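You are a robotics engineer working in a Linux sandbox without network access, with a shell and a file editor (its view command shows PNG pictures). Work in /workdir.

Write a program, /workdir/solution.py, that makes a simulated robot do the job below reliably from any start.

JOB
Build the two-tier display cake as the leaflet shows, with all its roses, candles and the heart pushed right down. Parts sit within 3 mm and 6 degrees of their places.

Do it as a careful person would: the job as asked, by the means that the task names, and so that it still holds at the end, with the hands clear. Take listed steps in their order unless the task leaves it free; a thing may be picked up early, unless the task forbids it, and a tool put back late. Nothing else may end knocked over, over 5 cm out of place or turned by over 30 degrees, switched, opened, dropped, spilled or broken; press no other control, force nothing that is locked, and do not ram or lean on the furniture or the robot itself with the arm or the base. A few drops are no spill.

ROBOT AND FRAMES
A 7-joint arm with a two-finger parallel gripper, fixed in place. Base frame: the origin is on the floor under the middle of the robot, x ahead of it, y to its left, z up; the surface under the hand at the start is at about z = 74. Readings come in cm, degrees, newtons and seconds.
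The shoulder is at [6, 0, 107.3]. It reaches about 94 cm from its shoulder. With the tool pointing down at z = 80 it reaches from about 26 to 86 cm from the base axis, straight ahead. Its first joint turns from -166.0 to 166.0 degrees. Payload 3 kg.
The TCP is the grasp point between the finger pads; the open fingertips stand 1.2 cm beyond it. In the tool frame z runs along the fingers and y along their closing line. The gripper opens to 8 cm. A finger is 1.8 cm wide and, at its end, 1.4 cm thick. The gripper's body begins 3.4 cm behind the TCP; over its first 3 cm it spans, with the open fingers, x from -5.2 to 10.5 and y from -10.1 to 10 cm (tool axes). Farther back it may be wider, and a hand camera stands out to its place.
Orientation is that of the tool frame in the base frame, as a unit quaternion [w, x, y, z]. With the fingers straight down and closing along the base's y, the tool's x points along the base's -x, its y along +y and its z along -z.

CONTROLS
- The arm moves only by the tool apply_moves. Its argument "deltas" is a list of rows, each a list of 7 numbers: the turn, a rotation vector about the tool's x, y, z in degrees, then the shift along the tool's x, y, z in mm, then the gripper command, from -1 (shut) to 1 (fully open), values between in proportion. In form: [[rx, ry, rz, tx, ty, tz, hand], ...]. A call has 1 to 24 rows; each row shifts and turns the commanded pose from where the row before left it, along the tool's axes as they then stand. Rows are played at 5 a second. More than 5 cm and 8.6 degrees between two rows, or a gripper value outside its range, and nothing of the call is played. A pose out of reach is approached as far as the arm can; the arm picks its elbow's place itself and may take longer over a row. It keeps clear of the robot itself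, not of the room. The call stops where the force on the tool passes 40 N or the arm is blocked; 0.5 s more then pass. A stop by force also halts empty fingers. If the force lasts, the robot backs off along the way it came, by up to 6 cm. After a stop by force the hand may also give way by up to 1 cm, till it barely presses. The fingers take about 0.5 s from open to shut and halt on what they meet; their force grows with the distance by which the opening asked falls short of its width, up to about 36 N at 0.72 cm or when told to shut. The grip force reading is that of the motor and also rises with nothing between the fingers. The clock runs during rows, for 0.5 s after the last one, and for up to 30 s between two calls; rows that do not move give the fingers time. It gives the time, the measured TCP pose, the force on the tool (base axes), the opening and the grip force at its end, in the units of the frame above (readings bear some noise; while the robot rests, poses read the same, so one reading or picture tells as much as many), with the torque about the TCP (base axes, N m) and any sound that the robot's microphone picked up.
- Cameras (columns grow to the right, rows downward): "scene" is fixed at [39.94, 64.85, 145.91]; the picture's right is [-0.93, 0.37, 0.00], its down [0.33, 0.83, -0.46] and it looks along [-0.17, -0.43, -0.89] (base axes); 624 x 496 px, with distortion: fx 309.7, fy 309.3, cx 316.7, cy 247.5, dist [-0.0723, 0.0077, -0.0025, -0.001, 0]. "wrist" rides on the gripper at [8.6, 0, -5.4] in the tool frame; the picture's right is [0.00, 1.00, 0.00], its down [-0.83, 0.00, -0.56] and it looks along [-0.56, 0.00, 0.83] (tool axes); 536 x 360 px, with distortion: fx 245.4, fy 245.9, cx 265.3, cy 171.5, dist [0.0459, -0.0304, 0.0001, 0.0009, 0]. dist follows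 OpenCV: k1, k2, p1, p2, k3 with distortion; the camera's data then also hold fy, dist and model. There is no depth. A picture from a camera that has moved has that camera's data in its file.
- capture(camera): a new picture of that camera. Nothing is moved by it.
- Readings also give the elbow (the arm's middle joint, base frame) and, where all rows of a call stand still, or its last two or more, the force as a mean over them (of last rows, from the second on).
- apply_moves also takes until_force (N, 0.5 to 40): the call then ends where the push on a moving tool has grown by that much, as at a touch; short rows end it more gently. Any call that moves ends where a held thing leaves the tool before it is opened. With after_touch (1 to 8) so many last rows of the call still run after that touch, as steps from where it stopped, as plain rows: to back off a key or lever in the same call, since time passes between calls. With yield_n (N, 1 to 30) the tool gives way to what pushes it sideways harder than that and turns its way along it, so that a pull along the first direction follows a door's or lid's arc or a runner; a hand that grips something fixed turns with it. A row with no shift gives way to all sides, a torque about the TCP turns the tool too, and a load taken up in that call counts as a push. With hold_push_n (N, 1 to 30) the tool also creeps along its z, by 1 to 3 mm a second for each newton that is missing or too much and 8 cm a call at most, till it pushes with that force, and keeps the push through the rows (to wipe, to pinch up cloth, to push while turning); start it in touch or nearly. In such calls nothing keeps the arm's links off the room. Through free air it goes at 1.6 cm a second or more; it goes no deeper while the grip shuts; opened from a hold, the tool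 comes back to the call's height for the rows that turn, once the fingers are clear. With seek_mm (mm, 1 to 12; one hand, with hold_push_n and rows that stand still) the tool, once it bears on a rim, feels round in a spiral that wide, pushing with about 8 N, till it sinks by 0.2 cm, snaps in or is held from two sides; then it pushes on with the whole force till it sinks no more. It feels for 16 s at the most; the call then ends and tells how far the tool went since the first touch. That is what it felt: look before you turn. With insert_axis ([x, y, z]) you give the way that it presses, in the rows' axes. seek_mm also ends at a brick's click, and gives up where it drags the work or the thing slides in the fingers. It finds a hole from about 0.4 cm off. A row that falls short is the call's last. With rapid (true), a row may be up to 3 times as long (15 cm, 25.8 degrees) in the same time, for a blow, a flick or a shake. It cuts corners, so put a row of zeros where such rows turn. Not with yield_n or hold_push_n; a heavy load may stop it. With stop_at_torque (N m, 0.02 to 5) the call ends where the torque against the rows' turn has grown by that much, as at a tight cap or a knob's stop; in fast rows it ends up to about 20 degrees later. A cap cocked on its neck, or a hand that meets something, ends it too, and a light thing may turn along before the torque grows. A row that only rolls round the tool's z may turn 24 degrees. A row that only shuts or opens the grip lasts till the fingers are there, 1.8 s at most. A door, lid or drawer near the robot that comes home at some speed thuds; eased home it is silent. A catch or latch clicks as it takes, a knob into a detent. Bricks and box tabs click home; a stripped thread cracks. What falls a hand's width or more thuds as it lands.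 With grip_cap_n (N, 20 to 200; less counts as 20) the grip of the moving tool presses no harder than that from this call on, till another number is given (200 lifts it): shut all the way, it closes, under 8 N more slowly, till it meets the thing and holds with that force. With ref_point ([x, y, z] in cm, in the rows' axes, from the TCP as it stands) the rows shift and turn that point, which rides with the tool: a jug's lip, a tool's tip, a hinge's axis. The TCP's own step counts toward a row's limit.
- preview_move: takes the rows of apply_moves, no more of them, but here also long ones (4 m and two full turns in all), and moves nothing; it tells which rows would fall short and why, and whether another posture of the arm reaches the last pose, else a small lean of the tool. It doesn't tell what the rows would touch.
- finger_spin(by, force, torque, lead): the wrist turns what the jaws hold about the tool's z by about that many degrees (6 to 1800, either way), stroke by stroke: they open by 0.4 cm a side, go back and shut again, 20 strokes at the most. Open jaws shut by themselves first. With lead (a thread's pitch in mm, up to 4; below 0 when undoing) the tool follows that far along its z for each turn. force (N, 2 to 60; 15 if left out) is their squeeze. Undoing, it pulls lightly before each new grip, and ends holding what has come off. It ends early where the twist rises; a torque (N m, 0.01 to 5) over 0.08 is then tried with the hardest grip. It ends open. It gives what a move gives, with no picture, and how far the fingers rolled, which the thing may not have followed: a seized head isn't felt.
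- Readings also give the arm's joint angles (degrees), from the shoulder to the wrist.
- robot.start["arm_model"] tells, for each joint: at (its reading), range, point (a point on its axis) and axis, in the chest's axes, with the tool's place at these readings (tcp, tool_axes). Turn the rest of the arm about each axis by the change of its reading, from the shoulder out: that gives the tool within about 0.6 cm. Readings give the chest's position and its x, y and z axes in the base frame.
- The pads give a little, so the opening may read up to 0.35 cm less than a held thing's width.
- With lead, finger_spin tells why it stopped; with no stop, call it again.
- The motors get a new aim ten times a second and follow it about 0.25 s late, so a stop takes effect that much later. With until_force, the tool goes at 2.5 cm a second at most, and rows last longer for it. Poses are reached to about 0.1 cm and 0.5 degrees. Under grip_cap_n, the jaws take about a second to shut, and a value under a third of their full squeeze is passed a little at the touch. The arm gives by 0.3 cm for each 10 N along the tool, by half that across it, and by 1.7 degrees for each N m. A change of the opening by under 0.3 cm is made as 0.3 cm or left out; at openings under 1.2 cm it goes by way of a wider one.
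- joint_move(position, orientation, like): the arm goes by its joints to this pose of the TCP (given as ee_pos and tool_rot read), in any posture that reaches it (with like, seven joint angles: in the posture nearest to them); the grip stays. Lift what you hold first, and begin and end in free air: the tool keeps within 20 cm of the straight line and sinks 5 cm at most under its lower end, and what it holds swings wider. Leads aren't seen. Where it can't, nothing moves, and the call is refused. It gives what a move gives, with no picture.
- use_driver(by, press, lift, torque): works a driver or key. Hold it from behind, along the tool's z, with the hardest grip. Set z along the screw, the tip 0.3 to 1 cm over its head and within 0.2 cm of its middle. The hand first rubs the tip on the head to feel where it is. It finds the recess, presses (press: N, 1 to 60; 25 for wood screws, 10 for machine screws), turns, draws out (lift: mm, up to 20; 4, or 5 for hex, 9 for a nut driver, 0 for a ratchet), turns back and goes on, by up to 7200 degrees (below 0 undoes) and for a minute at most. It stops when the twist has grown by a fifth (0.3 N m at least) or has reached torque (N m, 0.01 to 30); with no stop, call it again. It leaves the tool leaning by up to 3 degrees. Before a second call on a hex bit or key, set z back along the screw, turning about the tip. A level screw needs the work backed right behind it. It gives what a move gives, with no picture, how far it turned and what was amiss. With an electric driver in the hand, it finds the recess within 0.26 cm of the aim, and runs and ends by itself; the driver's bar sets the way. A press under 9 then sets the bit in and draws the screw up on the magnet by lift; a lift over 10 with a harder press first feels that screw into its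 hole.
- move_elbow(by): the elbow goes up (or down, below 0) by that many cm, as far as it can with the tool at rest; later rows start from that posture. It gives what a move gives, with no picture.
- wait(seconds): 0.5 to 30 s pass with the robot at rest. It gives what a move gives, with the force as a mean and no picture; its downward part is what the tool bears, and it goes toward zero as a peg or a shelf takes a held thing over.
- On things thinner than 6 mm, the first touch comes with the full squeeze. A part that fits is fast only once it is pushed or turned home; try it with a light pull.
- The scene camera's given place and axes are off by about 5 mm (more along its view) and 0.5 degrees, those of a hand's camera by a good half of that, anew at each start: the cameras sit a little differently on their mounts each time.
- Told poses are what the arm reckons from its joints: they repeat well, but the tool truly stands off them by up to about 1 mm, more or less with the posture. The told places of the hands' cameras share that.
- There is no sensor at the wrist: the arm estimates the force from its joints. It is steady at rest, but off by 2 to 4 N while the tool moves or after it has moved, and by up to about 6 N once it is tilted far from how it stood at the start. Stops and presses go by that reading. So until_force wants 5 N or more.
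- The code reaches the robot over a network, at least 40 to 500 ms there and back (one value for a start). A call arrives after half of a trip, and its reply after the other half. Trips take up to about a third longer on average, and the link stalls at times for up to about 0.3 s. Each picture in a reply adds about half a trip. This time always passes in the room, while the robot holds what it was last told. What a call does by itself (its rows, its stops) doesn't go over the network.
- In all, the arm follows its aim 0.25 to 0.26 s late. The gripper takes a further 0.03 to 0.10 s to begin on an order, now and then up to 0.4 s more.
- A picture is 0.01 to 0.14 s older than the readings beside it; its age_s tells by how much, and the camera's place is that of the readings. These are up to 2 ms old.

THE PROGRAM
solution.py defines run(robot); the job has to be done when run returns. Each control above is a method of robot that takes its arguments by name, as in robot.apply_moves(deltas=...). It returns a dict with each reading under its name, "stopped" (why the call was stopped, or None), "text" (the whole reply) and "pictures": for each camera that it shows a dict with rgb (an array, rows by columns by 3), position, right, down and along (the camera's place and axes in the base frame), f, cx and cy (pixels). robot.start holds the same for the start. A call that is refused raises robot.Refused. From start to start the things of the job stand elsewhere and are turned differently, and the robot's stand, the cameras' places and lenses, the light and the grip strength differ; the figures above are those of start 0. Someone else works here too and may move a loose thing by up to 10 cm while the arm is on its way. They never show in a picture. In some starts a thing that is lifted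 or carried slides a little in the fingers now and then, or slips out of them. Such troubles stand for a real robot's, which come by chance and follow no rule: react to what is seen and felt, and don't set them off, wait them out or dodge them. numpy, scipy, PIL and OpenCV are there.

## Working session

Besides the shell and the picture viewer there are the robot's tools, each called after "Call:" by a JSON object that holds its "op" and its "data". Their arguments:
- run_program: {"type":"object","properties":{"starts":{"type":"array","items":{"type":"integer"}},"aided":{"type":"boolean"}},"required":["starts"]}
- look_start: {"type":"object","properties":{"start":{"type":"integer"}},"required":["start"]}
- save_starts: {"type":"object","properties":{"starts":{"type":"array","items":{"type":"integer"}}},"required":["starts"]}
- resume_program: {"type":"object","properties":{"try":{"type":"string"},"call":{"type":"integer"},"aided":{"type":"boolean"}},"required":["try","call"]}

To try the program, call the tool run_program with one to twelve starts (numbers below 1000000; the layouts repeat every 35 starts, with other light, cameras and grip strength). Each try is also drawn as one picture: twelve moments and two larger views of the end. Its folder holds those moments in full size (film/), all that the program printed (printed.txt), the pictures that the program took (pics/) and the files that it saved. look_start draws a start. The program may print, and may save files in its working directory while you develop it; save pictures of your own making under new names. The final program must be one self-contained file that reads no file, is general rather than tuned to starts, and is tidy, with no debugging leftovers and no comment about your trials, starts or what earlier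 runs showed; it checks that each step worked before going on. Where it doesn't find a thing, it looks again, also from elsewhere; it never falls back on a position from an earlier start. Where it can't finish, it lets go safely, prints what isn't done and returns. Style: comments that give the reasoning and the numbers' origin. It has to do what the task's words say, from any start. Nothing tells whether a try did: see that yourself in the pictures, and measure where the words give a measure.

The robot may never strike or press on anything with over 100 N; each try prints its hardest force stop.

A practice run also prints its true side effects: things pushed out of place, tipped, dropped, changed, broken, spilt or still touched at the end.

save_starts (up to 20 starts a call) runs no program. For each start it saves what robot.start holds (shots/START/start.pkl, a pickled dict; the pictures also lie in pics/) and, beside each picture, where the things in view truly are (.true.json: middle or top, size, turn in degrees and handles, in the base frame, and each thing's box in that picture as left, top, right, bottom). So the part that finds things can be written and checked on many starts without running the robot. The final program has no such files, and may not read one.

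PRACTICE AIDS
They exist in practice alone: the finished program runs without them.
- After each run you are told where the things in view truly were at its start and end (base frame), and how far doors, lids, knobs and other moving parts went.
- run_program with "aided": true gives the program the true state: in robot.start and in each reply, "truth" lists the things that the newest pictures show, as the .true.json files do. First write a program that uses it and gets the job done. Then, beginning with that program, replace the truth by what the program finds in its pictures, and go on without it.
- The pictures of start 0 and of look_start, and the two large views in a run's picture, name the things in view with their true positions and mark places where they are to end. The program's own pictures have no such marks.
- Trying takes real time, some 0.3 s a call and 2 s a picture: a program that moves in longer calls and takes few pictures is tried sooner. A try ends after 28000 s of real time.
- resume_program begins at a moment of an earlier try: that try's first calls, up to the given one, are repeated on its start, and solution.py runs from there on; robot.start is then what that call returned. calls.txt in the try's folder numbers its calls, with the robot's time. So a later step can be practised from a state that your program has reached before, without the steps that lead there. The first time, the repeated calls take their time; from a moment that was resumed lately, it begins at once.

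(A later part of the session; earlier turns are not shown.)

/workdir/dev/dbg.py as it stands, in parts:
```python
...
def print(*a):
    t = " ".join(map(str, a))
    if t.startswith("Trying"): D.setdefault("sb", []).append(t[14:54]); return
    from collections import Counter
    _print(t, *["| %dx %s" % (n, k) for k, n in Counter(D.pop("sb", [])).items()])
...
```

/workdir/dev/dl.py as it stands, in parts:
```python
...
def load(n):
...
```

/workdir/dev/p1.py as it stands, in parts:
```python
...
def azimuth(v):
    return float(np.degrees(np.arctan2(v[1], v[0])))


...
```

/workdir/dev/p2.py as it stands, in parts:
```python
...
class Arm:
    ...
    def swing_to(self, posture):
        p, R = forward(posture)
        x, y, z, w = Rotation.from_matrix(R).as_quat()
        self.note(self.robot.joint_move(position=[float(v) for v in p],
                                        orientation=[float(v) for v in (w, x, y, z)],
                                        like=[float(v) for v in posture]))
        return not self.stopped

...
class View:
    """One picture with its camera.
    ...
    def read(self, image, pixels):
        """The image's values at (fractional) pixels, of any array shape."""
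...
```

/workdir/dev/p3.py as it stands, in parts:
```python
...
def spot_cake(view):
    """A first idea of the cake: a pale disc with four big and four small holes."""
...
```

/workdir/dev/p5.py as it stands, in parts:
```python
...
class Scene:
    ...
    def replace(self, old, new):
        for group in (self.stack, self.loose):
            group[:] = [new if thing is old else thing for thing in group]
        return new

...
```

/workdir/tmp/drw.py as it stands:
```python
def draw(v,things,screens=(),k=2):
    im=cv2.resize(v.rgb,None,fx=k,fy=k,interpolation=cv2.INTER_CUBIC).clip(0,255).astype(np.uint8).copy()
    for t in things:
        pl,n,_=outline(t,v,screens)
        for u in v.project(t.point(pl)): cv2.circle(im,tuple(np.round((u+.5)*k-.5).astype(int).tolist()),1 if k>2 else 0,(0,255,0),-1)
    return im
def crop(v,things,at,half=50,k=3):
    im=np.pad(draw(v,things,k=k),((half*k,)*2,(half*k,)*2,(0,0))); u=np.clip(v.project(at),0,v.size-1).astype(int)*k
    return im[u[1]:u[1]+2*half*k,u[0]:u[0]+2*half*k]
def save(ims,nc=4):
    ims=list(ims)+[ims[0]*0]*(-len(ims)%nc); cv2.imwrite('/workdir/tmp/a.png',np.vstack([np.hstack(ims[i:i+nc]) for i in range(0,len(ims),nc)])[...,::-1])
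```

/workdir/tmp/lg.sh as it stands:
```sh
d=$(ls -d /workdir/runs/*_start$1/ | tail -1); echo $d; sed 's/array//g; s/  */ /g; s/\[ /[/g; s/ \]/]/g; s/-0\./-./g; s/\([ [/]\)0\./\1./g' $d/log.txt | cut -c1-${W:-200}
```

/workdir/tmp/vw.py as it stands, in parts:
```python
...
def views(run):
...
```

Call:
{"op": "run_program", "data": {"starts": [18,19,20,21,22,23,24,25], "aided": true}}

```text
start 18: the program ran to its end; ended at 1112 s after 629 calls; force stops 0; side effects: none; picture: runs/040_start18/film.png
truly, at the start (base frame, cm): cake pillar middle [63.4, 16.2, 75.1], turned -85.0 degrees; sugar rose middle [56.2, -21.2, 76.7], turned -84.0 degrees; cake pillar middle [47.2, -7.8, 75.1], turned -156.0 degrees; sugar rose middle [56.8, -26.4, 76.7], turned -84.0 degrees; cake pillar middle [40.2, 4.5, 75.1], turned -71.0 degrees; sugar rose middle [57.4, -31.5, 76.7], turned -84.0 degrees; cake pillar middle [86.4, 23.4, 75.1], turned -101.0 degrees; sugar rose middle [61.4, -20.6, 76.7], turned -84.0 degrees; separator plate middle [69.7, 33.1, 77.6], turned -86.0 degrees; top tier middle [75.3, 13.8, 76.7], turned -90.0 degrees; heart topper middle [65.1, -41.5, 74.6], turned 55.0 degrees; cake candle middle [62.0, -25.8, 78.9], turned -84.0 degrees; cake candle middle [62.6, -30.9, 78.9], turned -84.0 degrees; cake candle middle [66.6, -20.0, 78.9], turned -84.0 degrees; cake candle middle [67.2, -25.2, 78.9], turned -84.0 degrees; display cake middle [63.6, -3.0, 78.1], turned -90.0 degrees
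truly, at the end (base frame, cm): cake pillar middle [59.3, -7.4, 83.9], turned 158.0 degrees; sugar rose middle [63.6, 4.9, 81.9], turned 86.0 degrees; cake pillar middle [59.2, 1.3, 83.9], turned 44.0 degrees; cake pillar middle [68.0, -7.3, 83.9], turned -160.0 degrees; sugar rose middle [63.6, -10.8, 81.9], turned 97.0 degrees; sugar rose middle [55.8, -3.1, 81.9], turned -103.0 degrees; separator plate middle [63.6, -2.9, 87.8], turned -179.0 degrees; top tier middle [63.7, -2.9, 90.3], turned -180.0 degrees; heart topper middle [63.8, -3.0, 95.5], turned 91.0 degrees; cake candle middle [66.2, -0.5, 95.0], turned 18.0 degrees; cake candle middle [61.3, -5.4, 95.0], turned 148.0 degrees; cake candle middle [66.1, -5.4, 95.0], turned -94.0 degrees; cake candle middle [61.3, -0.6, 95.0], turned 77.0 degrees; display cake middle [63.6, -3.0, 78.1], turned -90.0 degrees; pillar block middle [54.6, 21.5, 75.5], turned -90.0 degrees; decoration block middle [62.0, -25.8, 75.5], turned -83.0 degrees
The cake is built.
VERDICT ro3 0.09 t0 | pi3 0.07 t0 | pl1 0.09 t0 y1 | ti1 0.14 t0 y-0 | he1 0.19 t0 y1 | ca4 0.22 t0

start 19: the program ran to its end; ended at 1013 s after 511 calls; force stops 0; side effects: none; picture: runs/040_start19/film.png
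truly, at the start (base frame, cm): cake pillar middle [53.0, 33.0, 75.1], turned 0.0 degrees; sugar rose middle [50.0, -24.5, 76.7], turned -109.0 degrees; cake pillar middle [45.2, 6.1, 75.1], turned -54.0 degrees; sugar rose middle [48.3, -29.4, 76.7], turned -109.0 degrees; cake pillar middle [43.3, -5.4, 75.1], turned 152.0 degrees; sugar rose middle [46.6, -34.3, 76.7], turned -109.0 degrees; cake pillar middle [44.1, 20.7, 75.1], turned -153.0 degrees; sugar rose middle [54.9, -26.2, 76.7], turned -109.0 degrees; separator plate middle [68.7, 25.6, 77.6], turned -75.0 degrees; top tier middle [74.6, 9.6, 76.7], turned -91.0 degrees; heart topper middle [44.6, -15.0, 74.6], turned -61.0 degrees; cake candle middle [53.2, -31.1, 78.9], turned -109.0 degrees; cake candle middle [51.5, -36.0, 78.9], turned -109.0 degrees; cake candle middle [59.8, -28.0, 78.9], turned -109.0 degrees; cake candle middle [58.1, -32.9, 78.9], turned -109.0 degrees; decoration block middle [53.2, -31.1, 75.5], turned -109.0 degrees
truly, at the end (base frame, cm): cake pillar middle [59.2, -12.3, 83.9], turned 5.0 degrees; sugar rose middle [55.8, -8.0, 81.9], turned 40.0 degrees; cake pillar middle [59.2, -3.6, 83.9], turned -7.0 degrees; sugar rose middle [63.6, -0.2, 81.9], turned -140.0 degrees; cake pillar middle [68.0, -12.4, 83.9], turned -142.0 degrees; sugar rose middle [63.6, -15.8, 81.9], turned 130.0 degrees; separator plate middle [63.6, -8.1, 87.8], turned 179.0 degrees; top tier middle [63.6, -8.0, 90.3], turned 179.0 degrees; heart topper middle [63.6, -8.1, 95.5], turned 89.0 degrees; cake candle middle [66.0, -5.6, 95.0], turned 30.0 degrees; cake candle middle [61.2, -5.6, 95.0], turned -150.0 degrees; cake candle middle [65.9, -10.5, 95.0], turned 170.0 degrees; cake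 candle middle [61.1, -10.4, 95.0], turned -71.0 degrees; display cake middle [63.6, -8.0, 78.1], turned -90.0 degrees; decoration block middle [53.2, -31.1, 75.5], turned -109.0 degrees; pillar block middle [54.6, 16.5, 75.5], turned -90.0 degrees
The cake is built. | 1x the arm was stopped: stopped in row 3: t
VERDICT ro3 0.02 t0 | pi3 0.08 t0 | pl1 0.11 t0 y-1 | ti1 0.05 t0 y-1 | he1 0.11 t0 y-1 | ca4 0.15 t0

start 20: the program ran to its end; ended at 1050 s after 467 calls; force stops 0; side effects: none; picture: runs/040_start20/film.png
truly, at the start (base frame, cm): cake pillar middle [51.3, 35.4, 75.1], turned -81.0 degrees; sugar rose middle [64.2, -24.8, 76.7], turned -100.0 degrees; cake pillar middle [32.1, 24.8, 75.1], turned -144.0 degrees; sugar rose middle [63.3, -30.0, 76.7], turned -100.0 degrees; cake pillar middle [85.0, 22.1, 75.1], turned -156.0 degrees; sugar rose middle [62.4, -35.1, 76.7], turned -100.0 degrees; cake pillar middle [34.6, 15.3, 75.1], turned 50.0 degrees; sugar rose middle [69.3, -25.7, 76.7], turned -100.0 degrees; separator plate middle [66.9, 30.2, 77.6], turned -78.0 degrees; top tier middle [75.3, 13.8, 76.7], turned -90.0 degrees; heart topper middle [51.9, -39.8, 74.6], turned 168.0 degrees; cake candle middle [68.4, -30.8, 78.9], turned -100.0 degrees; cake candle middle [67.5, -36.0, 78.9], turned -100.0 degrees; cake candle middle [74.4, -26.6, 78.9], turned -100.0 degrees; cake candle middle [73.5, -31.7, 78.9], turned -100.0 degrees; display cake middle [63.6, -3.0, 78.1], turned -90.0 degrees
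truly, at the end (base frame, cm): cake pillar middle [59.3, -7.4, 83.9], turned -179.0 degrees; sugar rose middle [63.6, 4.8, 81.9], turned -40.0 degrees; cake pillar middle [59.3, 1.5, 83.9], turned 4.0 degrees; sugar rose middle [55.8, -2.9, 81.9], turned -179.0 degrees; sugar rose middle [63.6, -10.8, 81.9], turned 111.0 degrees; separator plate middle [63.7, -3.0, 87.8], turned -180.0 degrees; top tier middle [63.7, -2.9, 90.3], turned 180.0 degrees; heart topper middle [63.7, -3.0, 95.5], turned 90.0 degrees; cake candle middle [61.3, -0.5, 95.0], turned -120.0 degrees; cake candle middle [66.1, -5.4, 95.0], turned 39.0 degrees; cake candle middle [66.1, -0.6, 95.0], turned -169.0 degrees; cake candle middle [61.2, -5.4, 95.0], turned -50.0 degrees; display cake middle [63.6, -3.0, 78.1], turned -90.0 degrees; pillar block middle [54.6, 21.5, 75.5], turned -90.0 degrees
The cake is built.
VERDICT ro3 0.07 t0 | pi2 0.09 t0 | pl1 0.07 t0 y0 | ti1 0.11 t0 y0 | he1 0.07 t0 y0 | ca4 0.09 t0

start 21: the program ran to its end; ended at 870 s after 478 calls; force stops 0; side effects: none; picture: runs/040_start21/film.png
truly, at the start (base frame, cm): cake pillar middle [20.0, 40.9, 75.1], turned 3.0 degrees; sugar rose middle [73.0, 23.7, 76.7], turned -58.0 degrees; cake pillar middle [34.2, 40.0, 75.1], turned 58.0 degrees; sugar rose middle [75.7, 19.3, 76.7], turned -58.0 degrees; cake pillar middle [16.4, 53.5, 75.1], turned 0.0 degrees; sugar rose middle [78.5, 14.9, 76.7], turned -58.0 degrees; cake pillar middle [24.8, 28.6, 75.1], turned 31.0 degrees; sugar rose middle [77.4, 26.4, 76.7], turned -58.0 degrees; separator plate middle [45.8, 72.5, 77.6], turned -30.0 degrees; top tier middle [54.1, 59.5, 76.7], turned -45.0 degrees; heart topper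 middle [59.4, 6.1, 74.6], turned 95.0 degrees; cake candle middle [80.1, 22.0, 78.9], turned -58.0 degrees; cake candle middle [82.9, 17.6, 78.9], turned -58.0 degrees; cake candle middle [81.8, 29.2, 78.9], turned -58.0 degrees; cake candle middle [84.5, 24.8, 78.9], turned -58.0 degrees; pillar block middle [34.0, 50.3, 75.5], turned -45.0 degrees
truly, at the end (base frame, cm): cake pillar middle [57.8, 33.1, 83.9], turned -138.0 degrees; cake pillar middle [51.5, 39.3, 83.9], turned -93.0 degrees; sugar rose middle [63.3, 33.8, 81.9], turned 168.0 degrees; sugar rose middle [52.2, 44.8, 81.9], turned 177.0 degrees; sugar rose middle [52.2, 33.7, 81.9], turned -12.0 degrees; separator plate middle [57.8, 39.4, 87.8], turned -45.0 degrees; top tier middle [57.9, 39.4, 90.3], turned 135.0 degrees; heart topper middle [57.9, 39.5, 95.5], turned 136.0 degrees; cake candle middle [61.3, 39.5, 95.0], turned 159.0 degrees; cake candle middle [57.9, 42.8, 95.0], turned -162.0 degrees; cake candle middle [57.9, 36.0, 95.0], turned -13.0 degrees; cake candle middle [54.5, 39.4, 95.0], turned -62.0 degrees; display cake middle [57.7, 39.3, 78.1], turned -45.0 degrees; pillar block middle [34.0, 50.3, 75.5], turned -45.0 degrees
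The cake is built.
VERDICT ro3 0.06 t0 | pi2 0.04 t0 | pl1 0.12 t0 y-0 | ti1 0.21 t0 y-0 | he1 0.26 t0 y1 | ca4 0.26 t0

start 22: the program ran to its end; ended at 986 s after 556 calls; force stops 0; side effects: none; picture: runs/040_start22/film.png
truly, at the start (base frame, cm): cake pillar middle [46.8, 26.4, 75.1], turned 156.0 degrees; sugar rose middle [66.4, -13.1, 76.7], turned -84.0 degrees; cake pillar middle [43.7, 32.2, 75.1], turned -103.0 degrees; sugar rose middle [67.0, -18.2, 76.7], turned -84.0 degrees; cake pillar middle [44.3, 41.7, 75.1], turned 2.0 degrees; sugar rose middle [67.6, -23.4, 76.7], turned -84.0 degrees; cake pillar middle [79.2, 10.2, 75.1], turned -167.0 degrees; sugar rose middle [71.6, -12.5, 76.7], turned -84.0 degrees; separator plate middle [68.7, 41.7, 77.6], turned -84.0 degrees; top tier middle [75.7, 25.4, 76.7], turned -76.0 degrees; heart topper middle [46.5, -19.3, 74.6], turned 167.0 degrees; cake candle middle [72.1, -17.6, 78.9], turned -84.0 degrees; cake candle middle [72.7, -22.8, 78.9], turned -84.0 degrees; cake candle middle [76.7, -11.9, 78.9], turned -84.0 degrees; cake candle middle [77.3, -17.1, 78.9], turned -84.0 degrees; display cake middle [63.6, 7.0, 78.1], turned -90.0 degrees
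truly, at the end (base frame, cm): cake pillar middle [59.3, 2.7, 83.9], turned 162.0 degrees; sugar rose middle [63.6, 14.8, 81.9], turned -73.0 degrees; cake pillar middle [68.0, 11.4, 83.9], turned -20.0 degrees; sugar rose middle [55.8, 7.0, 81.9], turned -103.0 degrees; cake pillar middle [59.2, 11.4, 83.9], turned 86.0 degrees; sugar rose middle [63.7, -0.8, 81.9], turned 127.0 degrees; separator plate middle [63.7, 7.0, 87.8], turned 180.0 degrees; top tier middle [63.6, 7.0, 90.3], turned -180.0 degrees; heart topper middle [63.7, 7.0, 95.5], turned 91.0 degrees; cake candle middle [66.1, 4.6, 95.0], turned 7.0 degrees; cake candle middle [66.0, 9.4, 95.0], turned -174.0 degrees; cake candle middle [61.3, 4.6, 95.0], turned 116.0 degrees; cake candle middle [61.2, 9.4, 95.0], turned -73.0 degrees; display cake middle [63.6, 7.0, 78.1], turned -90.0 degrees; pillar block middle [54.6, 31.5, 75.5], turned -90.0 degrees
The cake is built. | 1x the heart is not where it was.
VERDICT ro3 0.04 t0 | pi3 0.10 t0 | pl1 0.07 t0 y-0 | ti1 0.06 t0 y-0 | he1 0.07 t0 y1 | ca4 0.07 t0

start 23: the program ran to its end; ended at 1220 s after 661 calls; force stops 0; side effects: none; picture: runs/040_start23/film.png
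truly, at the start (base frame, cm): cake pillar middle [40.7, 37.5, 75.1], turned -99.0 degrees; sugar rose middle [50.6, -12.2, 76.7], turned -76.0 degrees; cake pillar middle [47.0, 45.1, 75.1], turned 133.0 degrees; sugar rose middle [51.8, -17.2, 76.7], turned -76.0 degrees; cake pillar middle [78.8, 8.6, 75.4], turned 115.0 degrees; sugar rose middle [53.1, -22.3, 76.7], turned -76.0 degrees; cake pillar middle [44.4, 22.5, 75.1], turned 54.0 degrees; sugar rose middle [55.6, -10.9, 76.7], turned -76.0 degrees; separator plate middle [69.9, 40.1, 77.6], turned -66.0 degrees; top tier middle [75.3, 23.8, 76.7], turned -90.0 degrees; heart topper middle [78.1, -7.4, 74.6], turned -138.0 degrees; cake candle middle [56.9, -16.0, 78.9], turned -76.0 degrees; cake candle middle [58.2, -21.0, 78.9], turned -76.0 degrees; cake candle middle [60.6, -9.6, 78.9], turned -76.0 degrees; cake candle middle [61.9, -14.7, 78.9], turned -76.0 degrees; pillar block middle [54.6, 31.5, 75.5], turned -90.0 degrees
truly, at the end (base frame, cm): cake pillar middle [68.0, 2.6, 83.9], turned -120.0 degrees; sugar rose middle [63.5, -0.7, 81.9], turned 115.0 degrees; cake pillar middle [59.3, 11.4, 83.9], turned 162.0 degrees; cake pillar middle [59.2, 2.7, 83.9], turned 151.0 degrees; sugar rose middle [55.8, 7.0, 81.9], turned 124.0 degrees; separator plate middle [63.7, 7.1, 87.8], turned 180.0 degrees; top tier middle [63.8, 7.1, 90.3], turned -180.0 degrees; heart topper middle [63.8, 7.1, 95.5], turned 89.0 degrees; cake candle middle [66.2, 9.5, 95.0], turned -138.0 degrees; cake candle middle [61.4, 9.5, 95.0], turned -55.0 degrees; cake candle middle [61.4, 4.6, 95.0], turned 175.0 degrees; cake candle middle [66.3, 4.7, 95.0], turned 114.0 degrees; display cake middle [63.6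, 7.0, 78.1], turned -90.0 degrees; pillar block middle [54.6, 31.5, 75.5], turned -90.0 degrees; decoration block middle [56.9, -16.0, 75.5], turned -75.0 degrees
The cake is built.
VERDICT ro2 0.11 t0 | pi3 0.06 t0 | pl1 0.12 t0 y0 | ti1 0.21 t0 y0 | he1 0.20 t0 y-1 | ca4 0.32 t0

start 24: the program ran to its end; ended at 1189 s after 625 calls; force stops 0; side effects: none; picture: runs/040_start24/film.png
truly, at the start (base frame, cm): cake pillar middle [37.9, 22.4, 75.1], turned 12.0 degrees; sugar rose middle [47.0, -20.9, 76.7], turned -57.0 degrees; cake pillar middle [60.3, 18.0, 75.1], turned 179.0 degrees; sugar rose middle [49.9, -25.2, 76.7], turned -57.0 degrees; cake pillar middle [43.7, 13.2, 75.1], turned 96.0 degrees; sugar rose middle [52.7, -29.6, 76.7], turned -57.0 degrees; cake pillar middle [45.8, 36.3, 75.1], turned -153.0 degrees; sugar rose middle [51.4, -18.0, 76.7], turned -57.0 degrees; separator plate middle [68.7, 35.0, 77.6], turned -69.0 degrees; top tier middle [75.3, 18.8, 76.7], turned -90.0 degrees; heart topper middle [79.4, -6.2, 74.6], turned 10.0 degrees; cake candle middle [54.2, -22.4, 78.9], turned -57.0 degrees; cake candle middle [57.1, -26.8, 78.9], turned -57.0 degrees; cake candle middle [55.8, -15.2, 78.9], turned -57.0 degrees; cake candle middle [58.6, -19.6, 78.9], turned -57.0 degrees; decoration block middle [54.2, -22.4, 75.5], turned -57.0 degrees
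truly, at the end (base frame, cm): cake pillar middle [59.1, 6.4, 83.9], turned -11.0 degrees; cake pillar middle [59.2, -2.5, 83.9], turned 149.0 degrees; sugar rose middle [55.7, 1.9, 81.9], turned 17.0 degrees; cake pillar middle [68.0, -2.4, 83.9], turned -129.0 degrees; sugar rose middle [63.7, -5.8, 81.9], turned -48.0 degrees; separator plate middle [63.6, 1.9, 87.8], turned -180.0 degrees; top tier middle [63.6, 2.0, 90.3], turned -179.0 degrees; heart topper middle [63.6, 1.9, 95.5], turned 92.0 degrees; cake candle middle [61.2, -0.5, 95.0], turned 133.0 degrees; cake candle middle [66.0, 4.4, 95.0], turned -117.0 degrees; cake candle middle [66.0, -0.5, 95.0], turned 93.0 degrees; cake candle middle [61.2, 4.3, 95.0], turned -87.0 degrees; display cake middle [63.6, 2.0, 78.1], turned -90.0 degrees; pillar block middle [54.6, 26.5, 75.5], turned -90.0 degrees; decoration block middle [54.3, -22.4, 75.5], turned -57.0 degrees
The cake is built.
VERDICT ro2 0.05 t0 | pi3 0.07 t0 | pl1 0.10 t0 y-1 | ti1 0.07 t0 y0 | he1 0.10 t0 y1 | ca4 0.12 t0

start 25: the program ran to its end; ended at 1252 s after 643 calls; force stops 0; side effects: none; picture: runs/040_start25/film.png
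truly, at the start (base frame, cm): cake pillar middle [38.4, 29.6, 75.1], turned -55.0 degrees; sugar rose middle [53.2, -29.9, 76.7], turned -66.0 degrees; cake pillar middle [46.9, 32.3, 75.1], turned 180.0 degrees; sugar rose middle [55.3, -34.7, 76.7], turned -66.0 degrees; cake pillar middle [51.3, 42.5, 75.1], turned -49.0 degrees; sugar rose middle [57.4, -39.4, 76.7], turned -66.0 degrees; cake pillar middle [79.4, -4.9, 75.1], turned 59.0 degrees; sugar rose middle [58.0, -27.8, 76.7], turned -66.0 degrees; separator plate middle [70.7, 31.1, 77.6], turned -93.0 degrees; top tier middle [74.9, 14.2, 76.7], turned -86.0 degrees; heart topper middle [72.4, -30.2, 74.6], turned 120.0 degrees; cake candle middle [60.1, -32.6, 78.9], turned -66.0 degrees; cake candle middle [62.2, -37.3, 78.9], turned -66.0 degrees; cake candle middle [62.8, -25.7, 78.9], turned -66.0 degrees; cake candle middle [64.9, -30.5, 78.9], turned -66.0 degrees; display cake middle [63.6, -3.0, 78.1], turned -90.0 degrees
truly, at the end (base frame, cm): cake pillar middle [59.3, -7.3, 83.9], turned 158.0 degrees; sugar rose middle [71.4, -3.0, 81.9], turned -35.0 degrees; cake pillar middle [68.0, -7.4, 83.9], turned -151.0 degrees; sugar rose middle [63.6, 4.9, 81.9], turned -37.0 degrees; sugar rose middle [55.8, -3.0, 81.9], turned 14.0 degrees; cake pillar middle [59.3, 1.4, 83.9], turned 76.0 degrees; sugar rose middle [63.7, -10.8, 81.9], turned -47.0 degrees; separator plate middle [63.7, -2.9, 87.8], turned 180.0 degrees; top tier middle [63.7, -2.9, 90.3], turned 179.0 degrees; heart topper middle [63.7, -2.9, 95.5], turned 89.0 degrees; cake candle middle [66.0, -5.4, 95.0], turned -127.0 degrees; cake candle middle [61.3, -5.3, 95.0], turned 15.0 degrees; cake candle middle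 [61.3, -0.5, 95.0], turned 104.0 degrees; cake candle middle [66.1, -0.6, 95.0], turned -158.0 degrees; display cake middle [63.6, -3.0, 78.1], turned -90.0 degrees; pillar block middle [54.6, 21.5, 75.5], turned -90.0 degrees
The cake is built.
VERDICT ro4 0.07 t0 | pi3 0.09 t0 | pl1 0.10 t0 y-0 | ti1 0.11 t0 y-1 | he1 0.10 t0 y-1 | ca4 0.10 t0
```

```bash
cd /workdir; cat tmp/acc2.py; OMP_NUM_THREADS=1 python3 tmp/acc2.py 040_start21 040_start23 040_start18 039_start13; bash tmp/lg.sh 23 | sed -n '/fetch plate/,$p' | grep -E "fetch|stack|in hand|lowered|seated|plate|heart turn" | cut -c1-170; bash tmp/lg.sh 19 | grep -B5 -A1 SETBACK | cut -c1-260
```

```text
exec(open('/workdir/tmp/vw.py').read().split("if __name__")[0])
def tr(v,k):
    t=[u for u in v.r['truth'] if u['name']==NM[k]]; return t and (np.array(t[0]['centre'][:2]),t[0]['yaw'])
for run in sys.argv[1:]:
    V=views(run); S={}; last=None; print(run)
    for i,v in enumerate(V):
        for k in ('cake','plate','tier'): S[k]=tr(v,k) or S.get(k)
        if not v.sc.stack: continue
        ks=['cake']+[k for k in ('plate','tier') if v.sc.mounted(k)]
        if 'C0' not in S: S['C0']=S['cake']
        row=[*(S['cake'][0]-S['C0'][0]),S['cake'][1]-S['C0'][1]]
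        for k in ks[1:]: row+=[*(S[k][0]-S['cake'][0]),wrap(S[k][1]-S['cake'][1],90)]
        row=np.array(row)
        if last is None or len(row)!=len(last) or (np.abs(row-last)*np.array([1,1,.1]*3)[:len(row)]).max()>0.045:
            print(' ',i,v.sc.stack[-1].kind,len(v.sc.stack),np.round(row,2)); last=row
040_start21
  1 cake 1 [0. 0. 0.]
  55 plate 10 [0.  0.  0.  0.1 0.1 0. ]
  61 tier 11 [0.  0.  0.  0.1 0.1 0.  0.  0.  0. ]
  66 heart 12 [0.  0.  0.  0.1 0.1 0.  0.1 0.2 0. ]
  72 candle 13 [ 0.   0.   0.   0.1  0.1  0.   0.1  0.1 -1. ]
  77 candle 14 [ 0.   0.   0.   0.1  0.1  0.   0.1  0.  -1. ]
  82 candle 15 [0.  0.  0.  0.1 0.1 0.  0.1 0.1 0. ]
  87 candle 16 [0.  0.  0.  0.1 0.1 0.  0.2 0.1 0. ]
040_start23
  1 cake 1 [0. 0. 0.]
  96 plate 10 [ 0.   0.   0.  -0.1  0.1  0. ]
  102 tier 11 [0.  0.  0.  0.  0.1 0.  0.  0.2 0. ]
  112 heart 12 [0.  0.  0.  0.  0.1 0.  0.1 0.2 0. ]
  118 candle 13 [0.  0.  0.  0.  0.1 0.  0.2 0.1 0. ]
  123 candle 14 [0.  0.  0.  0.1 0.1 0.  0.2 0.1 0. ]
040_start18
  1 cake 1 [0. 0. 0.]
  77 plate 10 [0.  0.  0.  0.  0.1 1. ]
  83 tier 11 [0.  0.  0.  0.  0.1 1.  0.  0.1 0. ]
  93 heart 12 [0.  0.  0.  0.  0.1 1.  0.1 0.1 0. ]
039_start13
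  1 cake 1 [0. 0. 0.]
  70 plate 10 [0.  0.  0.  0.2 0.  0. ]
  76 tier 11 [0.  0.  0.  0.1 0.  0.  0.1 0.1 0. ]
  81 heart 12 [0.  0.  0.  0.1 0.  0.  0.2 0.  0. ]
  86 candle 13 [0.  0.  0.  0.1 0.  0.  0.1 0.  0. ]
  91 candle 14 [ 0.   0.   0.   0.1  0.   0.   0.1  0.  -1. ]
  96 candle 15 [ 0.   0.   0.   0.1  0.   0.   0.  -0.1 -1. ]
  101 candle 16 [ 0.   0.   0.   0.1  0.   0.   0.1 -0.1 -2. ]
 90/410 fetch plate [1.37]
 91/413 confirm plate 1.00/.80/160 [-.04 -.05 .] e[.01 .08 .] t0/0 y-24.3
 92/415 stack 4 [.04 .01] turn -.04 res .05
 93/419 confirm plate .89/.72/155 [-.04 -.11 .01] e[-.03 -.03 .01] t1/0 y0.2
 94/427 in hand kept .99 wide .99 px 1.9 tip [.04 .03 -.01] ang .5 | was e[-.03 -.12 -.04] t1/0 y0.2 fit e[.02 -.1 -.04] t0/0 y0.4
 95/431 in hand kept .97 wide .97 px 1.1 tip [-. .02 -.] ang .5 | was e[-.07 -.02 -.03] t0/1 y-.1 fit e[-.07 -.01 -.04] t1/1 y-.0
 95/436 lowered [-. .] True first -.00 high -.00 [-1.4 -.7 -.6] w 2.49
 96/439 seated .97/.61/154 [-.16 .08 .02] askew 1.0 | seat e[.14 -.05 .03] t0/0 y-.0
 96/439 fetch tier [.21]
 98/443 plate 1.00/.86/123
 98/443 stack 1 [-.09 .04] turn .00 res .00
100/455 in hand .83/100 [.13 .08 .04] ang .6 w 4.87 | was e[-.1 -.04 .04] t0/0 y0.2 fit e[.04 .04 .07] t1/0 y0.4
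101/459 in hand .74/98 [-.01 .03 .] ang .6 w 4.84 | was e[.04 -.03 .13] t0/0 y-.0 fit e[.02 -. .13] t0/0 y-.3
101/464 lowered [-. .] True first .07 high .07 [-1.1 1.7 -1.9] w 4.84
102/467 seated .78/.41/122 [-.01 .14 .04] askew .5 | seat e[.04 -.15 .08] t0/0 y-.0
102/467 fetch heart [10.18]
107/499 fetch heart [3.62]
110/516 stack 4 [.03 .03] turn .09 res .01
111/520 in hand kept .91 wide .91 px 2.9 tip [-.08 .03 -.02] ang .5 | was e[.07 .06 .03] t0/0 y1.1 fit e[.01 .07 -.01] t0/0 y1.1
111/527 lowered [. .] True first -.14 high -.14 [-2.3 .1 2.3] w .43
112/530 heart turn -.1 .83 e[-.05 -.08 -.02] t0/0 y1.0
113/531 seated .81/.86/138 [.17 .08 -.05] askew 2.2 | seat e[-.05 -.08 -.02] t0/0 y1.0
113/531 fetch candle [.1 .12 .1 .11]
116/550 stack 2 [.09 -.01] turn .31 res .00
117/554 in hand kept .97 wide .97 px 2.0 tip [-.02 .09 .01] ang .1 | was e[.06 -.09 .] t0/0 fit e[.04 -.01 .01] t0/0
117/561 lowered [. .] True first -.01 high -.02 [-2.5 1.1 2.3] w 1.04
118/564 seated .85/.54/47 [.05 .06 .08] askew .6 | seat e[-.1 .05 .03] t0/0
118/564 fetch candle [.12 .13 .11]
121/582 stack 2 [.07 -.03] turn .20 res .00
122/586 in hand kept .99 wide .99 px 1.2 tip [-.06 -.03 .03] ang .4 | was e[.02 -.02 -.04] t0/0 fit e[-.01 -.06 -.01] t1/0
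122/591 lowered [. .] True first -.00 high -.00 [-1.8 .5 .4] w 1.04
123/594 seated .87/.58/45 [.07 -.04 .05] askew 1.1 | seat e[-.07 .04 .03] t0/0
123/594 fetch candle [.11 .1]
126/612 stack 2 [-.01 -.02] turn -.11 res .02
127/616 in hand kept 1.00 wide 1.00 px .9 tip [-.07 . .01] ang .4 | was e[.06 -.01 -.01] t0/0 fit e[.02 . -.] t0/0
127/623 lowered [. .] True first .05 high .04 [-2.1 .3 .7] w 1.04
128/626 seated .95/.66/84 [.05 -.06 .08] askew .5 | seat e[-.06 .01 .03] t0/0
128/626 fetch candle [.12]
131/644 stack 1 [.11 -.08] turn .00 res .00
132/646 in hand kept 1.00 wide 1.00 px 1.2 tip [-.01 .02 .03] ang .3 | was e[-.02 -.03 -.06] t0/1 fit e[-.02 -.03 -.02] t0/1
132/653 lowered [-. .] True first .03 high .03 [-2.4 1. 1.1] w 1.04
133/656 seated .84/.56/55 [.01 .04 .08] askew 1.2 | seat e[.01 -.03 .03] t0/0
/workdir/runs/040_start19/
 1/ 7 ! apply_moves stopped in row 3: the arm was blocked (hand on something outside); the commanded pose is now the measured one []
 1/ 7 SETBACK the arm was stopped: stopped in row 3: the arm was blocked (hand on something outside); the commanded pose is now the measured one
 8/ 22 cal [.01 -.04 -.21] [63.55 -7.98 82.2] -90.33487158854868 .16139651891004453 gains [.96 1.03 1.09] leaflet (([-3.04, 19. , .]), 27.093655918651994)
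```

```bash
cd /workdir; head -12 runs/040_start19/calls.txt | cut -c1-420; ls runs/040_start19/ runs/040_start19/film | head -40; python3 - <<'E'
import pickle
S=pickle.load(open('/workdir/shots/19/start.pkl','rb')); print({k:S[k] for k in ('ee_pos','tool_rot','joint angles','elbow')})
E
rm -f tmp/a.png; python3 - <<'E'
import cv2,glob,numpy as np
f=sorted(glob.glob('/workdir/runs/040_start19/pics/*.png'))[:5]; print(f)
ims=[cv2.resize(cv2.imread(x),None,fx=360/cv2.imread(x).shape[0],fy=360/cv2.imread(x).shape[0]) for x in f]
W=max(sum(i.shape[1] for i in ims[:3]),sum(i.shape[1] for i in ims[3:]))
rows=[np.hstack(ims[:3]),np.hstack(ims[3:])]; rows=[np.pad(r,((0,0),(0,W-r.shape[1]),(0,0))) for r in rows]
cv2.imwrite('/workdir/tmp/a.png',np.vstack(rows))
E
```

```text
1 0.2 s capture
2 0.6 s capture
3 3.0 s joint_move
4 5.4 s joint_move
5 5.7 s capture
6 9.6 s apply_moves
7 11.7 s apply_moves
8 13.6 s apply_moves
9 13.9 s capture
10 14.3 s capture
11 18.0 s joint_move
12 18.3 s capture
runs/040_start19/:
calls.txt
film
film.png
log.txt
pics
printed.txt
solution.py
views.pkl

runs/040_start19/film:
00_0s.png
01_29s.png
02_79s.png
03_127s.png
04_180s.png
05_260s.png
06_327s.png
07_455s.png
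08_633s.png
09_783s.png
10_925s.png
11_1013s.png
{'ee_pos': [41.36, -28.29, 102.48], 'tool_rot': [0.0, 0.0, 1.0, 0.001], 'joint angles': [15.3, -21.1, -52.3, 139.6, -20.1, 55.5, -23.3], 'elbow': [1.31, -8.11, 138.61]}
['/workdir/runs/040_start19/pics/000_scene.png', '/workdir/runs/040_start19/pics/000_wrist.png', '/workdir/runs/040_start19/pics/001_scene.png', '/workdir/runs/040_start19/pics/002_wrist.png', '/workdir/runs/040_start19/pics/006_wrist.png']
```

View /workdir/tmp/a.png

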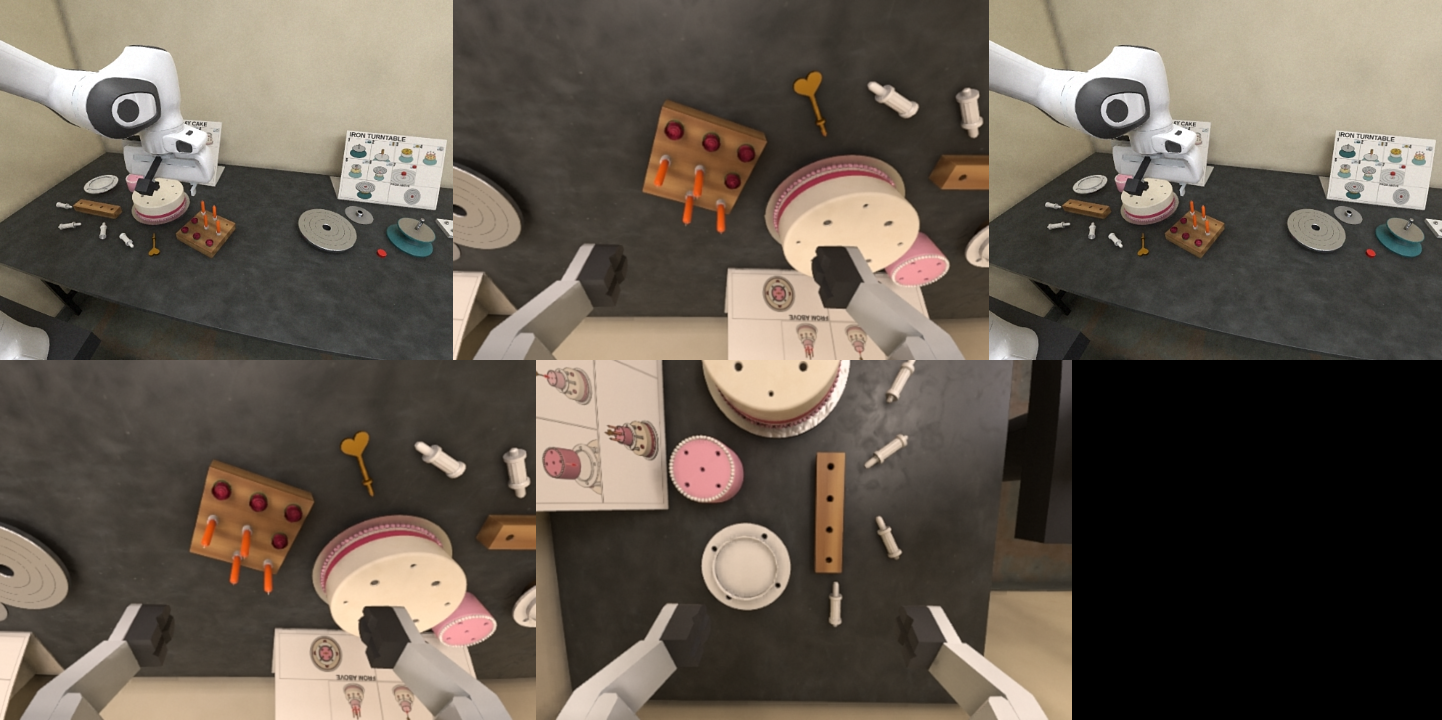

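```bash
cd /workdir; cat > tmp/q1.py <<'E'
exec(open('/workdir/tmp/vw.py').read().split("if __name__")[0])
V=views('040_start19')
for i in range(4):
    v=V[i]; print(i,v.r['call'],v.r['p'],v.r['R'][:,2],v.r['q'],spot_cake(v),[t.p for t in v.sc.stack])
import json
for n in ('001','009'):
  for f in glob.glob('/workdir/runs/040_start19/pics/%s_scene.png'%n):
    d=json.load(open(f.replace('.png','.json'))); d['rgb']=cv2.imread(f)[...,::-1]; print(f,spot_cake(View(d)),d['position'])
print(sorted(glob.glob('/workdir/runs/040_start19/pics/*.png'))[:10])
E
OMP_NUM_THREADS=1 python3 tmp/q1.py; cat dev/p3.py; ls runs/040_start19/pics | head -20
```

```text
0 2 [ 41.36 -28.29 102.48] [ 0.  0. -1.] [ 15.3 -21.1 -52.3 139.6 -20.1  55.5 -23.3] ((array([63.6, -8.2, 82.2]), 0.0), np.float64(5.001566359159452)) []
1 5 [ 59.04  19.56 109.29] [ 0.   -0.46 -0.89] [ 34.3   9.5  -6.6 103.3 -23.1  81.3 -55.9] ((array([63.2, -7.8, 82.2]), -1.3322198538696455), np.float64(3.0)) []
2 10 [ 40.04  37.5  109.27] [-0.01 -0.46 -0.89] [ 47.3   5.8   6.9 106.4 -15.8  90.9 -32. ] ((array([63.5, 31.7, 82.2]), 13.091893064346856), np.float64(2.490222624531298)) []
3 12 [ 64.11  -6.19 109.25] [-0.45 -0.08 -0.89] [ -2.3  23.9  -1.8  80.2  -5.9 102.1 -13.8] ((array([63.5, -7.9, 82.2]), 0.0), np.float64(8.0)) [array([63. , -7.2, 74. ])]
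/workdir/runs/040_start19/pics/001_scene.png ((array([63.1, -7.1, 82.2]), 0.0), np.float64(4.973971088727316)) [5.29, -49.93, 131.29]
['/workdir/runs/040_start19/pics/000_scene.png', '/workdir/runs/040_start19/pics/000_wrist.png', '/workdir/runs/040_start19/pics/001_scene.png', '/workdir/runs/040_start19/pics/002_wrist.png', '/workdir/runs/040_start19/pics/006_wrist.png', '/workdir/runs/040_start19/pics/011_scene.png', '/workdir/runs/040_start19/pics/012_wrist.png', '/workdir/runs/040_start19/pics/014_wrist.png', '/workdir/runs/040_start19/pics/017_wrist.png', '/workdir/runs/040_start19/pics/019_wrist.png']


# --------------------------------------------------------------------------------------
# The kit (cm), measured on close pictures of the parts
# --------------------------------------------------------------------------------------

CAKE_HEIGHT, TIER_HEIGHT, PLATE_FLOOR, PILLAR_SHOULDER = 8.2, 5.5, 0.4, 7.48
CAKE_TOP = TABLE + CAKE_HEIGHT
DIAGONALS = np.array([heading(45 + 90 * i) for i in range(4)])
AXES = np.array([heading(90 * i) for i in range(4)])
PILLAR_HOLES, ROSE_HOLES = 6.21 * DIAGONALS, 7.81 * AXES
CAKE_HOLES = np.vstack([PILLAR_HOLES, ROSE_HOLES])
CAKE_BORES = np.array([0.55] * 4 + [0.25] * 4)
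TIER_HOLES, TIER_BORES = np.vstack([np.zeros(3), 3.39 * DIAGONALS]), np.full(5, 0.26)
HOLES = {"cake": (CAKE_HEIGHT, CAKE_HOLES, CAKE_BORES),
         "plate": (PLATE_FLOOR, PILLAR_HOLES, CAKE_BORES[:4]),
         "tier": (TIER_HEIGHT, TIER_HOLES, TIER_BORES)}
# Spikes stand 0.6 above the table in the nine holes of the wooden block.
BLOCK_SITES = np.array([[x, y, 0.6] for x in (-5.2, 0, 5.2) for y in (-5.2, 0, 5.2)])


def spot_cake(view):
    """A first idea of the cake: a pale disc with four big and four small holes."""
    sheet = Sheet(np.array([50.0, 5.0, CAKE_TOP]), 80, 0.2)
    light, seen = sheet.draw(view, view.rgb.mean(2))
    around = cv2.morphologyEx(light, cv2.MORPH_CLOSE, disc_kernel(5))
    dark = cv2.GaussianBlur((1 - light / (around + 1)) * seen, (0, 0), 1.0).astype(np.float32)
    # A hole is a dark dot with an even, pale surround.
    ring = disc_kernel(9) - np.pad(disc_kernel(6), 3)
    even = cv2.erode(light, ring) / (cv2.dilate(light, ring) + 1)
    pale = around > 0.55 * np.percentile(light[seen], 99)
    dots = np.array([sheet.point(*cell) for cell in peaks(dark * (even > 0.6) * pale, 5, 0.2, 60)])
    near = cv2.dilate(dark, disc_kernel(2)) * (even > 0.6)
    best, best_score = None, 0.0
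    for a in dots:
        for b in dots:
            # Neighbouring pillar holes are 8.56 apart; the scene camera's errors allow 6 %.
            if abs(np.linalg.norm(b - a) - 8.56) < 0.5:
                centre = (a + b) / 2 + np.cross(UP, b - a) / 2
                holes = centre + CAKE_HOLES @ frame(UP, b - a).T * np.linalg.norm(b - a) / 8.56
                cells = np.round((holes - sheet.centre) / sheet.step).astype(int) + sheet.count
                cells = np.clip(cells, 0, 2 * sheet.count)
                score = np.minimum(near[cells[:, 1], cells[:, 0]] / (0.6 * CAKE_BORES), 1).sum()
                if score > best_score:
                    best, best_score = (centre, wrap(azimuth(b - a), 90)), score
    return best, best_score


def dark_spot(view, light, mouth, bore, reach=0.45):
    """The pixel in the middle of a hole's dark bore near `mouth`, or None."""
    sheet = Sheet(mouth, bore + reach + 0.35, 0.04)
    patch, seen = sheet.draw(view, light)
    radius = np.hypot(sheet.x, sheet.y)
    if not seen[radius < bore + 0.3].all():
        return None
    ratio = patch / np.percentile(patch[seen], 65)
    smooth = cv2.GaussianBlur(ratio, (0, 0), 0.4 * bore / sheet.step)
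    darkest = np.unravel_index(np.argmin(np.where(radius < reach, smooth, 9)), ratio.shape)
    if smooth[darkest] > 0.68:
        return None
    # The chamfer round the bore is nearly as light as the top, so cut below its level.
    cut = (smooth[darkest] + 0.88) / 2
    labels = ndimage.label(ratio < cut + 0.06)[0]
    blob = labels == labels[darkest]
    weight = np.clip((cut - ratio) / 0.12 + 0.5, 0, 1) * blob
    area = weight.sum() * sheet.step ** 2 / (np.pi * bore ** 2)
    if not labels[darkest] or not 0.3 < area < 1.7 or blob[[0, -1]].any() or blob[:, [0, -1]].any():
        return None
    return view.project(sheet.point(*ndimage.center_of_mass(weight)))


def spot_points(view, mouths):
    """Where the dark spots of holes lie: the bore begins 0.17 down, in a 0.15 wide chamfer.

    From a slant the near rim hides a part of the bore, and the spot seems less deep.
    """
    ray = mouths - view.place
    slope = np.hypot(ray[:, 0], ray[:, 1]) / np.abs(ray[:, 2]) + 1e-6
    return mouths - UP * np.minimum(0.17, (0.17 + 0.15 / slope) / 2)[:, None]


def lock_holes(view, light, centre, yaw, holes, bores, reach, turns):
    """The shift (up to `reach`) and turn that put a pattern of holes on the darkest dots."""
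    sheet = Sheet(centre, np.abs(holes).max() * 1.45 + reach + 1, 0.08)
    patch, seen = sheet.draw(view, light)
    around = cv2.morphologyEx(patch, cv2.MORPH_CLOSE, disc_kernel((bores.max() + 0.3) / sheet.step))
    dark = cv2.GaussianBlur(((1 - patch / (around + 1)) * seen).astype(np.float32), (0, 0), 2.0)
    n, best = int(reach / sheet.step), (-1.0, centre, yaw)
    for by in turns:
        cells = np.round(holes @ turn(UP, yaw + by).T / sheet.step).astype(int) + sheet.count
        score = sum(dark[y - n:y + n + 1, x - n:x + n + 1] for x, y, _ in cells)
        row, column = np.unravel_index(np.argmax(score), score.shape)
        if score[row, column] > best[0]:
            shift = np.array([column - n, row - n, 0]) * sheet.step
            best = (score[row, column], centre + shift, yaw + by)
    return best[1:]


def sight_holes(view, centre, yaw, holes, bores, reach=1.0, turns=range(-8, 9, 2)):
    """The holes of a pattern that one picture shows, as (places in the pattern, pixels)."""
    light = view.rgb.mean(2)
    centre, yaw = lock_holes(view, light, centre, yaw, holes, bores, reach, turns)
    mouths = centre + holes @ turn(UP, yaw).T
    spots = [dark_spot(view, light, mouth, bore) for mouth, bore in zip(mouths, bores)]
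    found = [i for i, spot in enumerate(spots) if spot is not None]
    return holes[found], np.array([spots[i] for i in found]).reshape(-1, 2), centre, yaw


def hole_misses(view, holes, pixels, centre, yaw):
    return (view.project(spot_points(view, centre + holes @ turn(UP, yaw).T)) - pixels).ravel()


def calibrate(views, centre, yaw):
    """The hand camera's true mount and the cake's place, from views with the hand turned."""
    sights = [(view, *sight_holes(view, centre, yaw, CAKE_HOLES, CAKE_BORES, 2.5)[:2])
              for view in views]
    sights = [s for s in sights if len(s[1]) >= 4]
    if len(sights) < 3:
        raise Setback("too few of the cake's holes are seen")

    def misses(x):
        out = []
        for view, holes, pixels in sights:
            view.remount(x[:6])
            out.append(hole_misses(view, holes, pixels, at_height(x[6:8], CAKE_TOP), x[8]))
        # The mount is told to about 3 mm and 0.3 degrees; a pixel's miss is about 0.5.
        return np.concatenate(out + [x[:3] / 0.6, x[3:6] / 0.01])

    fit = least_squares(misses, [0] * 6 + [centre[0], centre[1], yaw], loss="soft_l1",
                        x_scale=[0.1] * 3 + [0.005] * 3 + [0.1, 0.1, 1])
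    return fit.x[:6], at_height(fit.x[6:8], CAKE_TOP), fit.x[8], float(np.sqrt(np.mean(fit.fun ** 2)))
000_scene.json
000_scene.png
000_wrist.json
000_wrist.png
001_scene.json
001_scene.png
002_wrist.json
002_wrist.png
006_wrist.json
006_wrist.png
011_scene.json
011_scene.png
012_wrist.json
012_wrist.png
014_wrist.json
014_wrist.png
017_wrist.json
017_wrist.png
019_wrist.json
019_wrist.png
```

```bash
cd /workdir; for d in runs/03[4-9]_* runs/040_*; do echo -n "$(basename $d | sed 's/.*start//'):$(grep -m1 walls $d/log.txt | sed 's/.*walls//; s/array//g; s/[][() ]//g; s/,-\?0\.//g')  "; done; echo; cat > tmp/q2.py <<'E'
exec(open('/workdir/tmp/vw.py').read().split("if __name__")[0])
o=[]
for n in range(35):
    S=pickle.load(open(f'/workdir/shots/{n}/start.pkl','rb')); r=[spot_cake(View(S['pictures'][c])) for c in('scene','wrist')]
    sp,sc=max(r,key=lambda f:f[1]); p=np.array(S['ee_pos'])
    o.append('%d: %.1f/%.1f r%.0f az%.0f z%.0f cake az%.0f'%(n,r[0][1],r[1][1],np.hypot(*p[:2]),azimuth(p),p[2],azimuth(sp[0]) if sp else 999))
print(' | '.join(o))
E
OMP_NUM_THREADS=1 python3 tmp/q2.py
```

```text
11:-58.  14:-58.  2:-58.  8:-60.  9:-58.  1:-58.  10:-58.  3:-62.  4:-58.  6:-60.  7:-61.  14:-58.  11:-58.  27:-62.  5:-58.  7:-62.  12:-62.  13:-58.  15:-62.  16:-61.  17:-61.  18:-58.  18:-58.  19:-58.  20:-58.  21:-59.  22:-58.  23:-58.  24:-58.  25:-58.  
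0: 8.0/8.0 r48 az33 z112 cake az43 | 1: 8.0/8.0 r37 az-11 z111 cake az-7 | 2: 7.9/8.0 r42 az-15 z111 cake az-7 | 3: 8.0/8.0 r41 az13 z110 cake az39 | 4: 8.0/7.0 r49 az-41 z107 cake az-7 | 5: 7.0/6.0 r49 az-39 z109 cake az-7 | 6: 8.0/6.0 r39 az60 z108 cake az47 | 7: 8.0/8.0 r54 az26 z111 cake az39 | 8: 8.0/8.0 r47 az59 z103 cake az42 | 9: 7.5/8.0 r51 az27 z112 cake az-3 | 10: 8.0/6.0 r42 az7 z105 cake az-12 | 11: 7.0/8.0 r55 az24 z104 cake az6 | 12: 8.0/8.0 r47 az78 z111 cake az39 | 13: 8.0/8.0 r49 az16 z105 cake az-12 | 14: 8.0/7.7 r38 az72 z103 cake az42 | 15: 8.0/0.0 r38 az13 z107 cake az51 | 16: 8.0/4.0 r48 az26 z108 cake az51 | 17: 8.0/8.0 r42 az87 z103 cake az43 | 18: 8.0/8.0 r44 az-18 z109 cake az-3 | 19: 5.0/6.3 r50 az-34 z102 cake az-7 | 20: 7.8/8.0 r49 az-25 z112 cake az-3 | 21: 5.7/8.0 r52 az45 z108 cake az34 | 22: 8.0/7.0 r46 az-22 z108 cake az6 | 23: 7.8/5.0 r50 az41 z108 cake az6 | 24: 7.9/7.0 r42 az-9 z103 cake az1 | 25: 7.9/5.7 r39 az-21 z102 cake az-4 | 26: 8.0/8.0 r41 az75 z109 cake az39 | 27: 8.0/8.0 r48 az26 z109 cake az35 | 28: 7.9/6.0 r54 az37 z109 cake az-4 | 29: 7.3/6.0 r51 az-22 z110 cake az2 | 30: 5.6/6.0 r49 az-24 z102 cake az-3 | 31: 7.0/7.0 r41 az19 z109 cake az-2 | 32: 8.0/6.3 r40 az-33 z107 cake az2 | 33: 8.0/7.1 r49 az-76 z111 cake az-39 | 34: 8.0/4.0 r41 az11 z101 cake az38
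```

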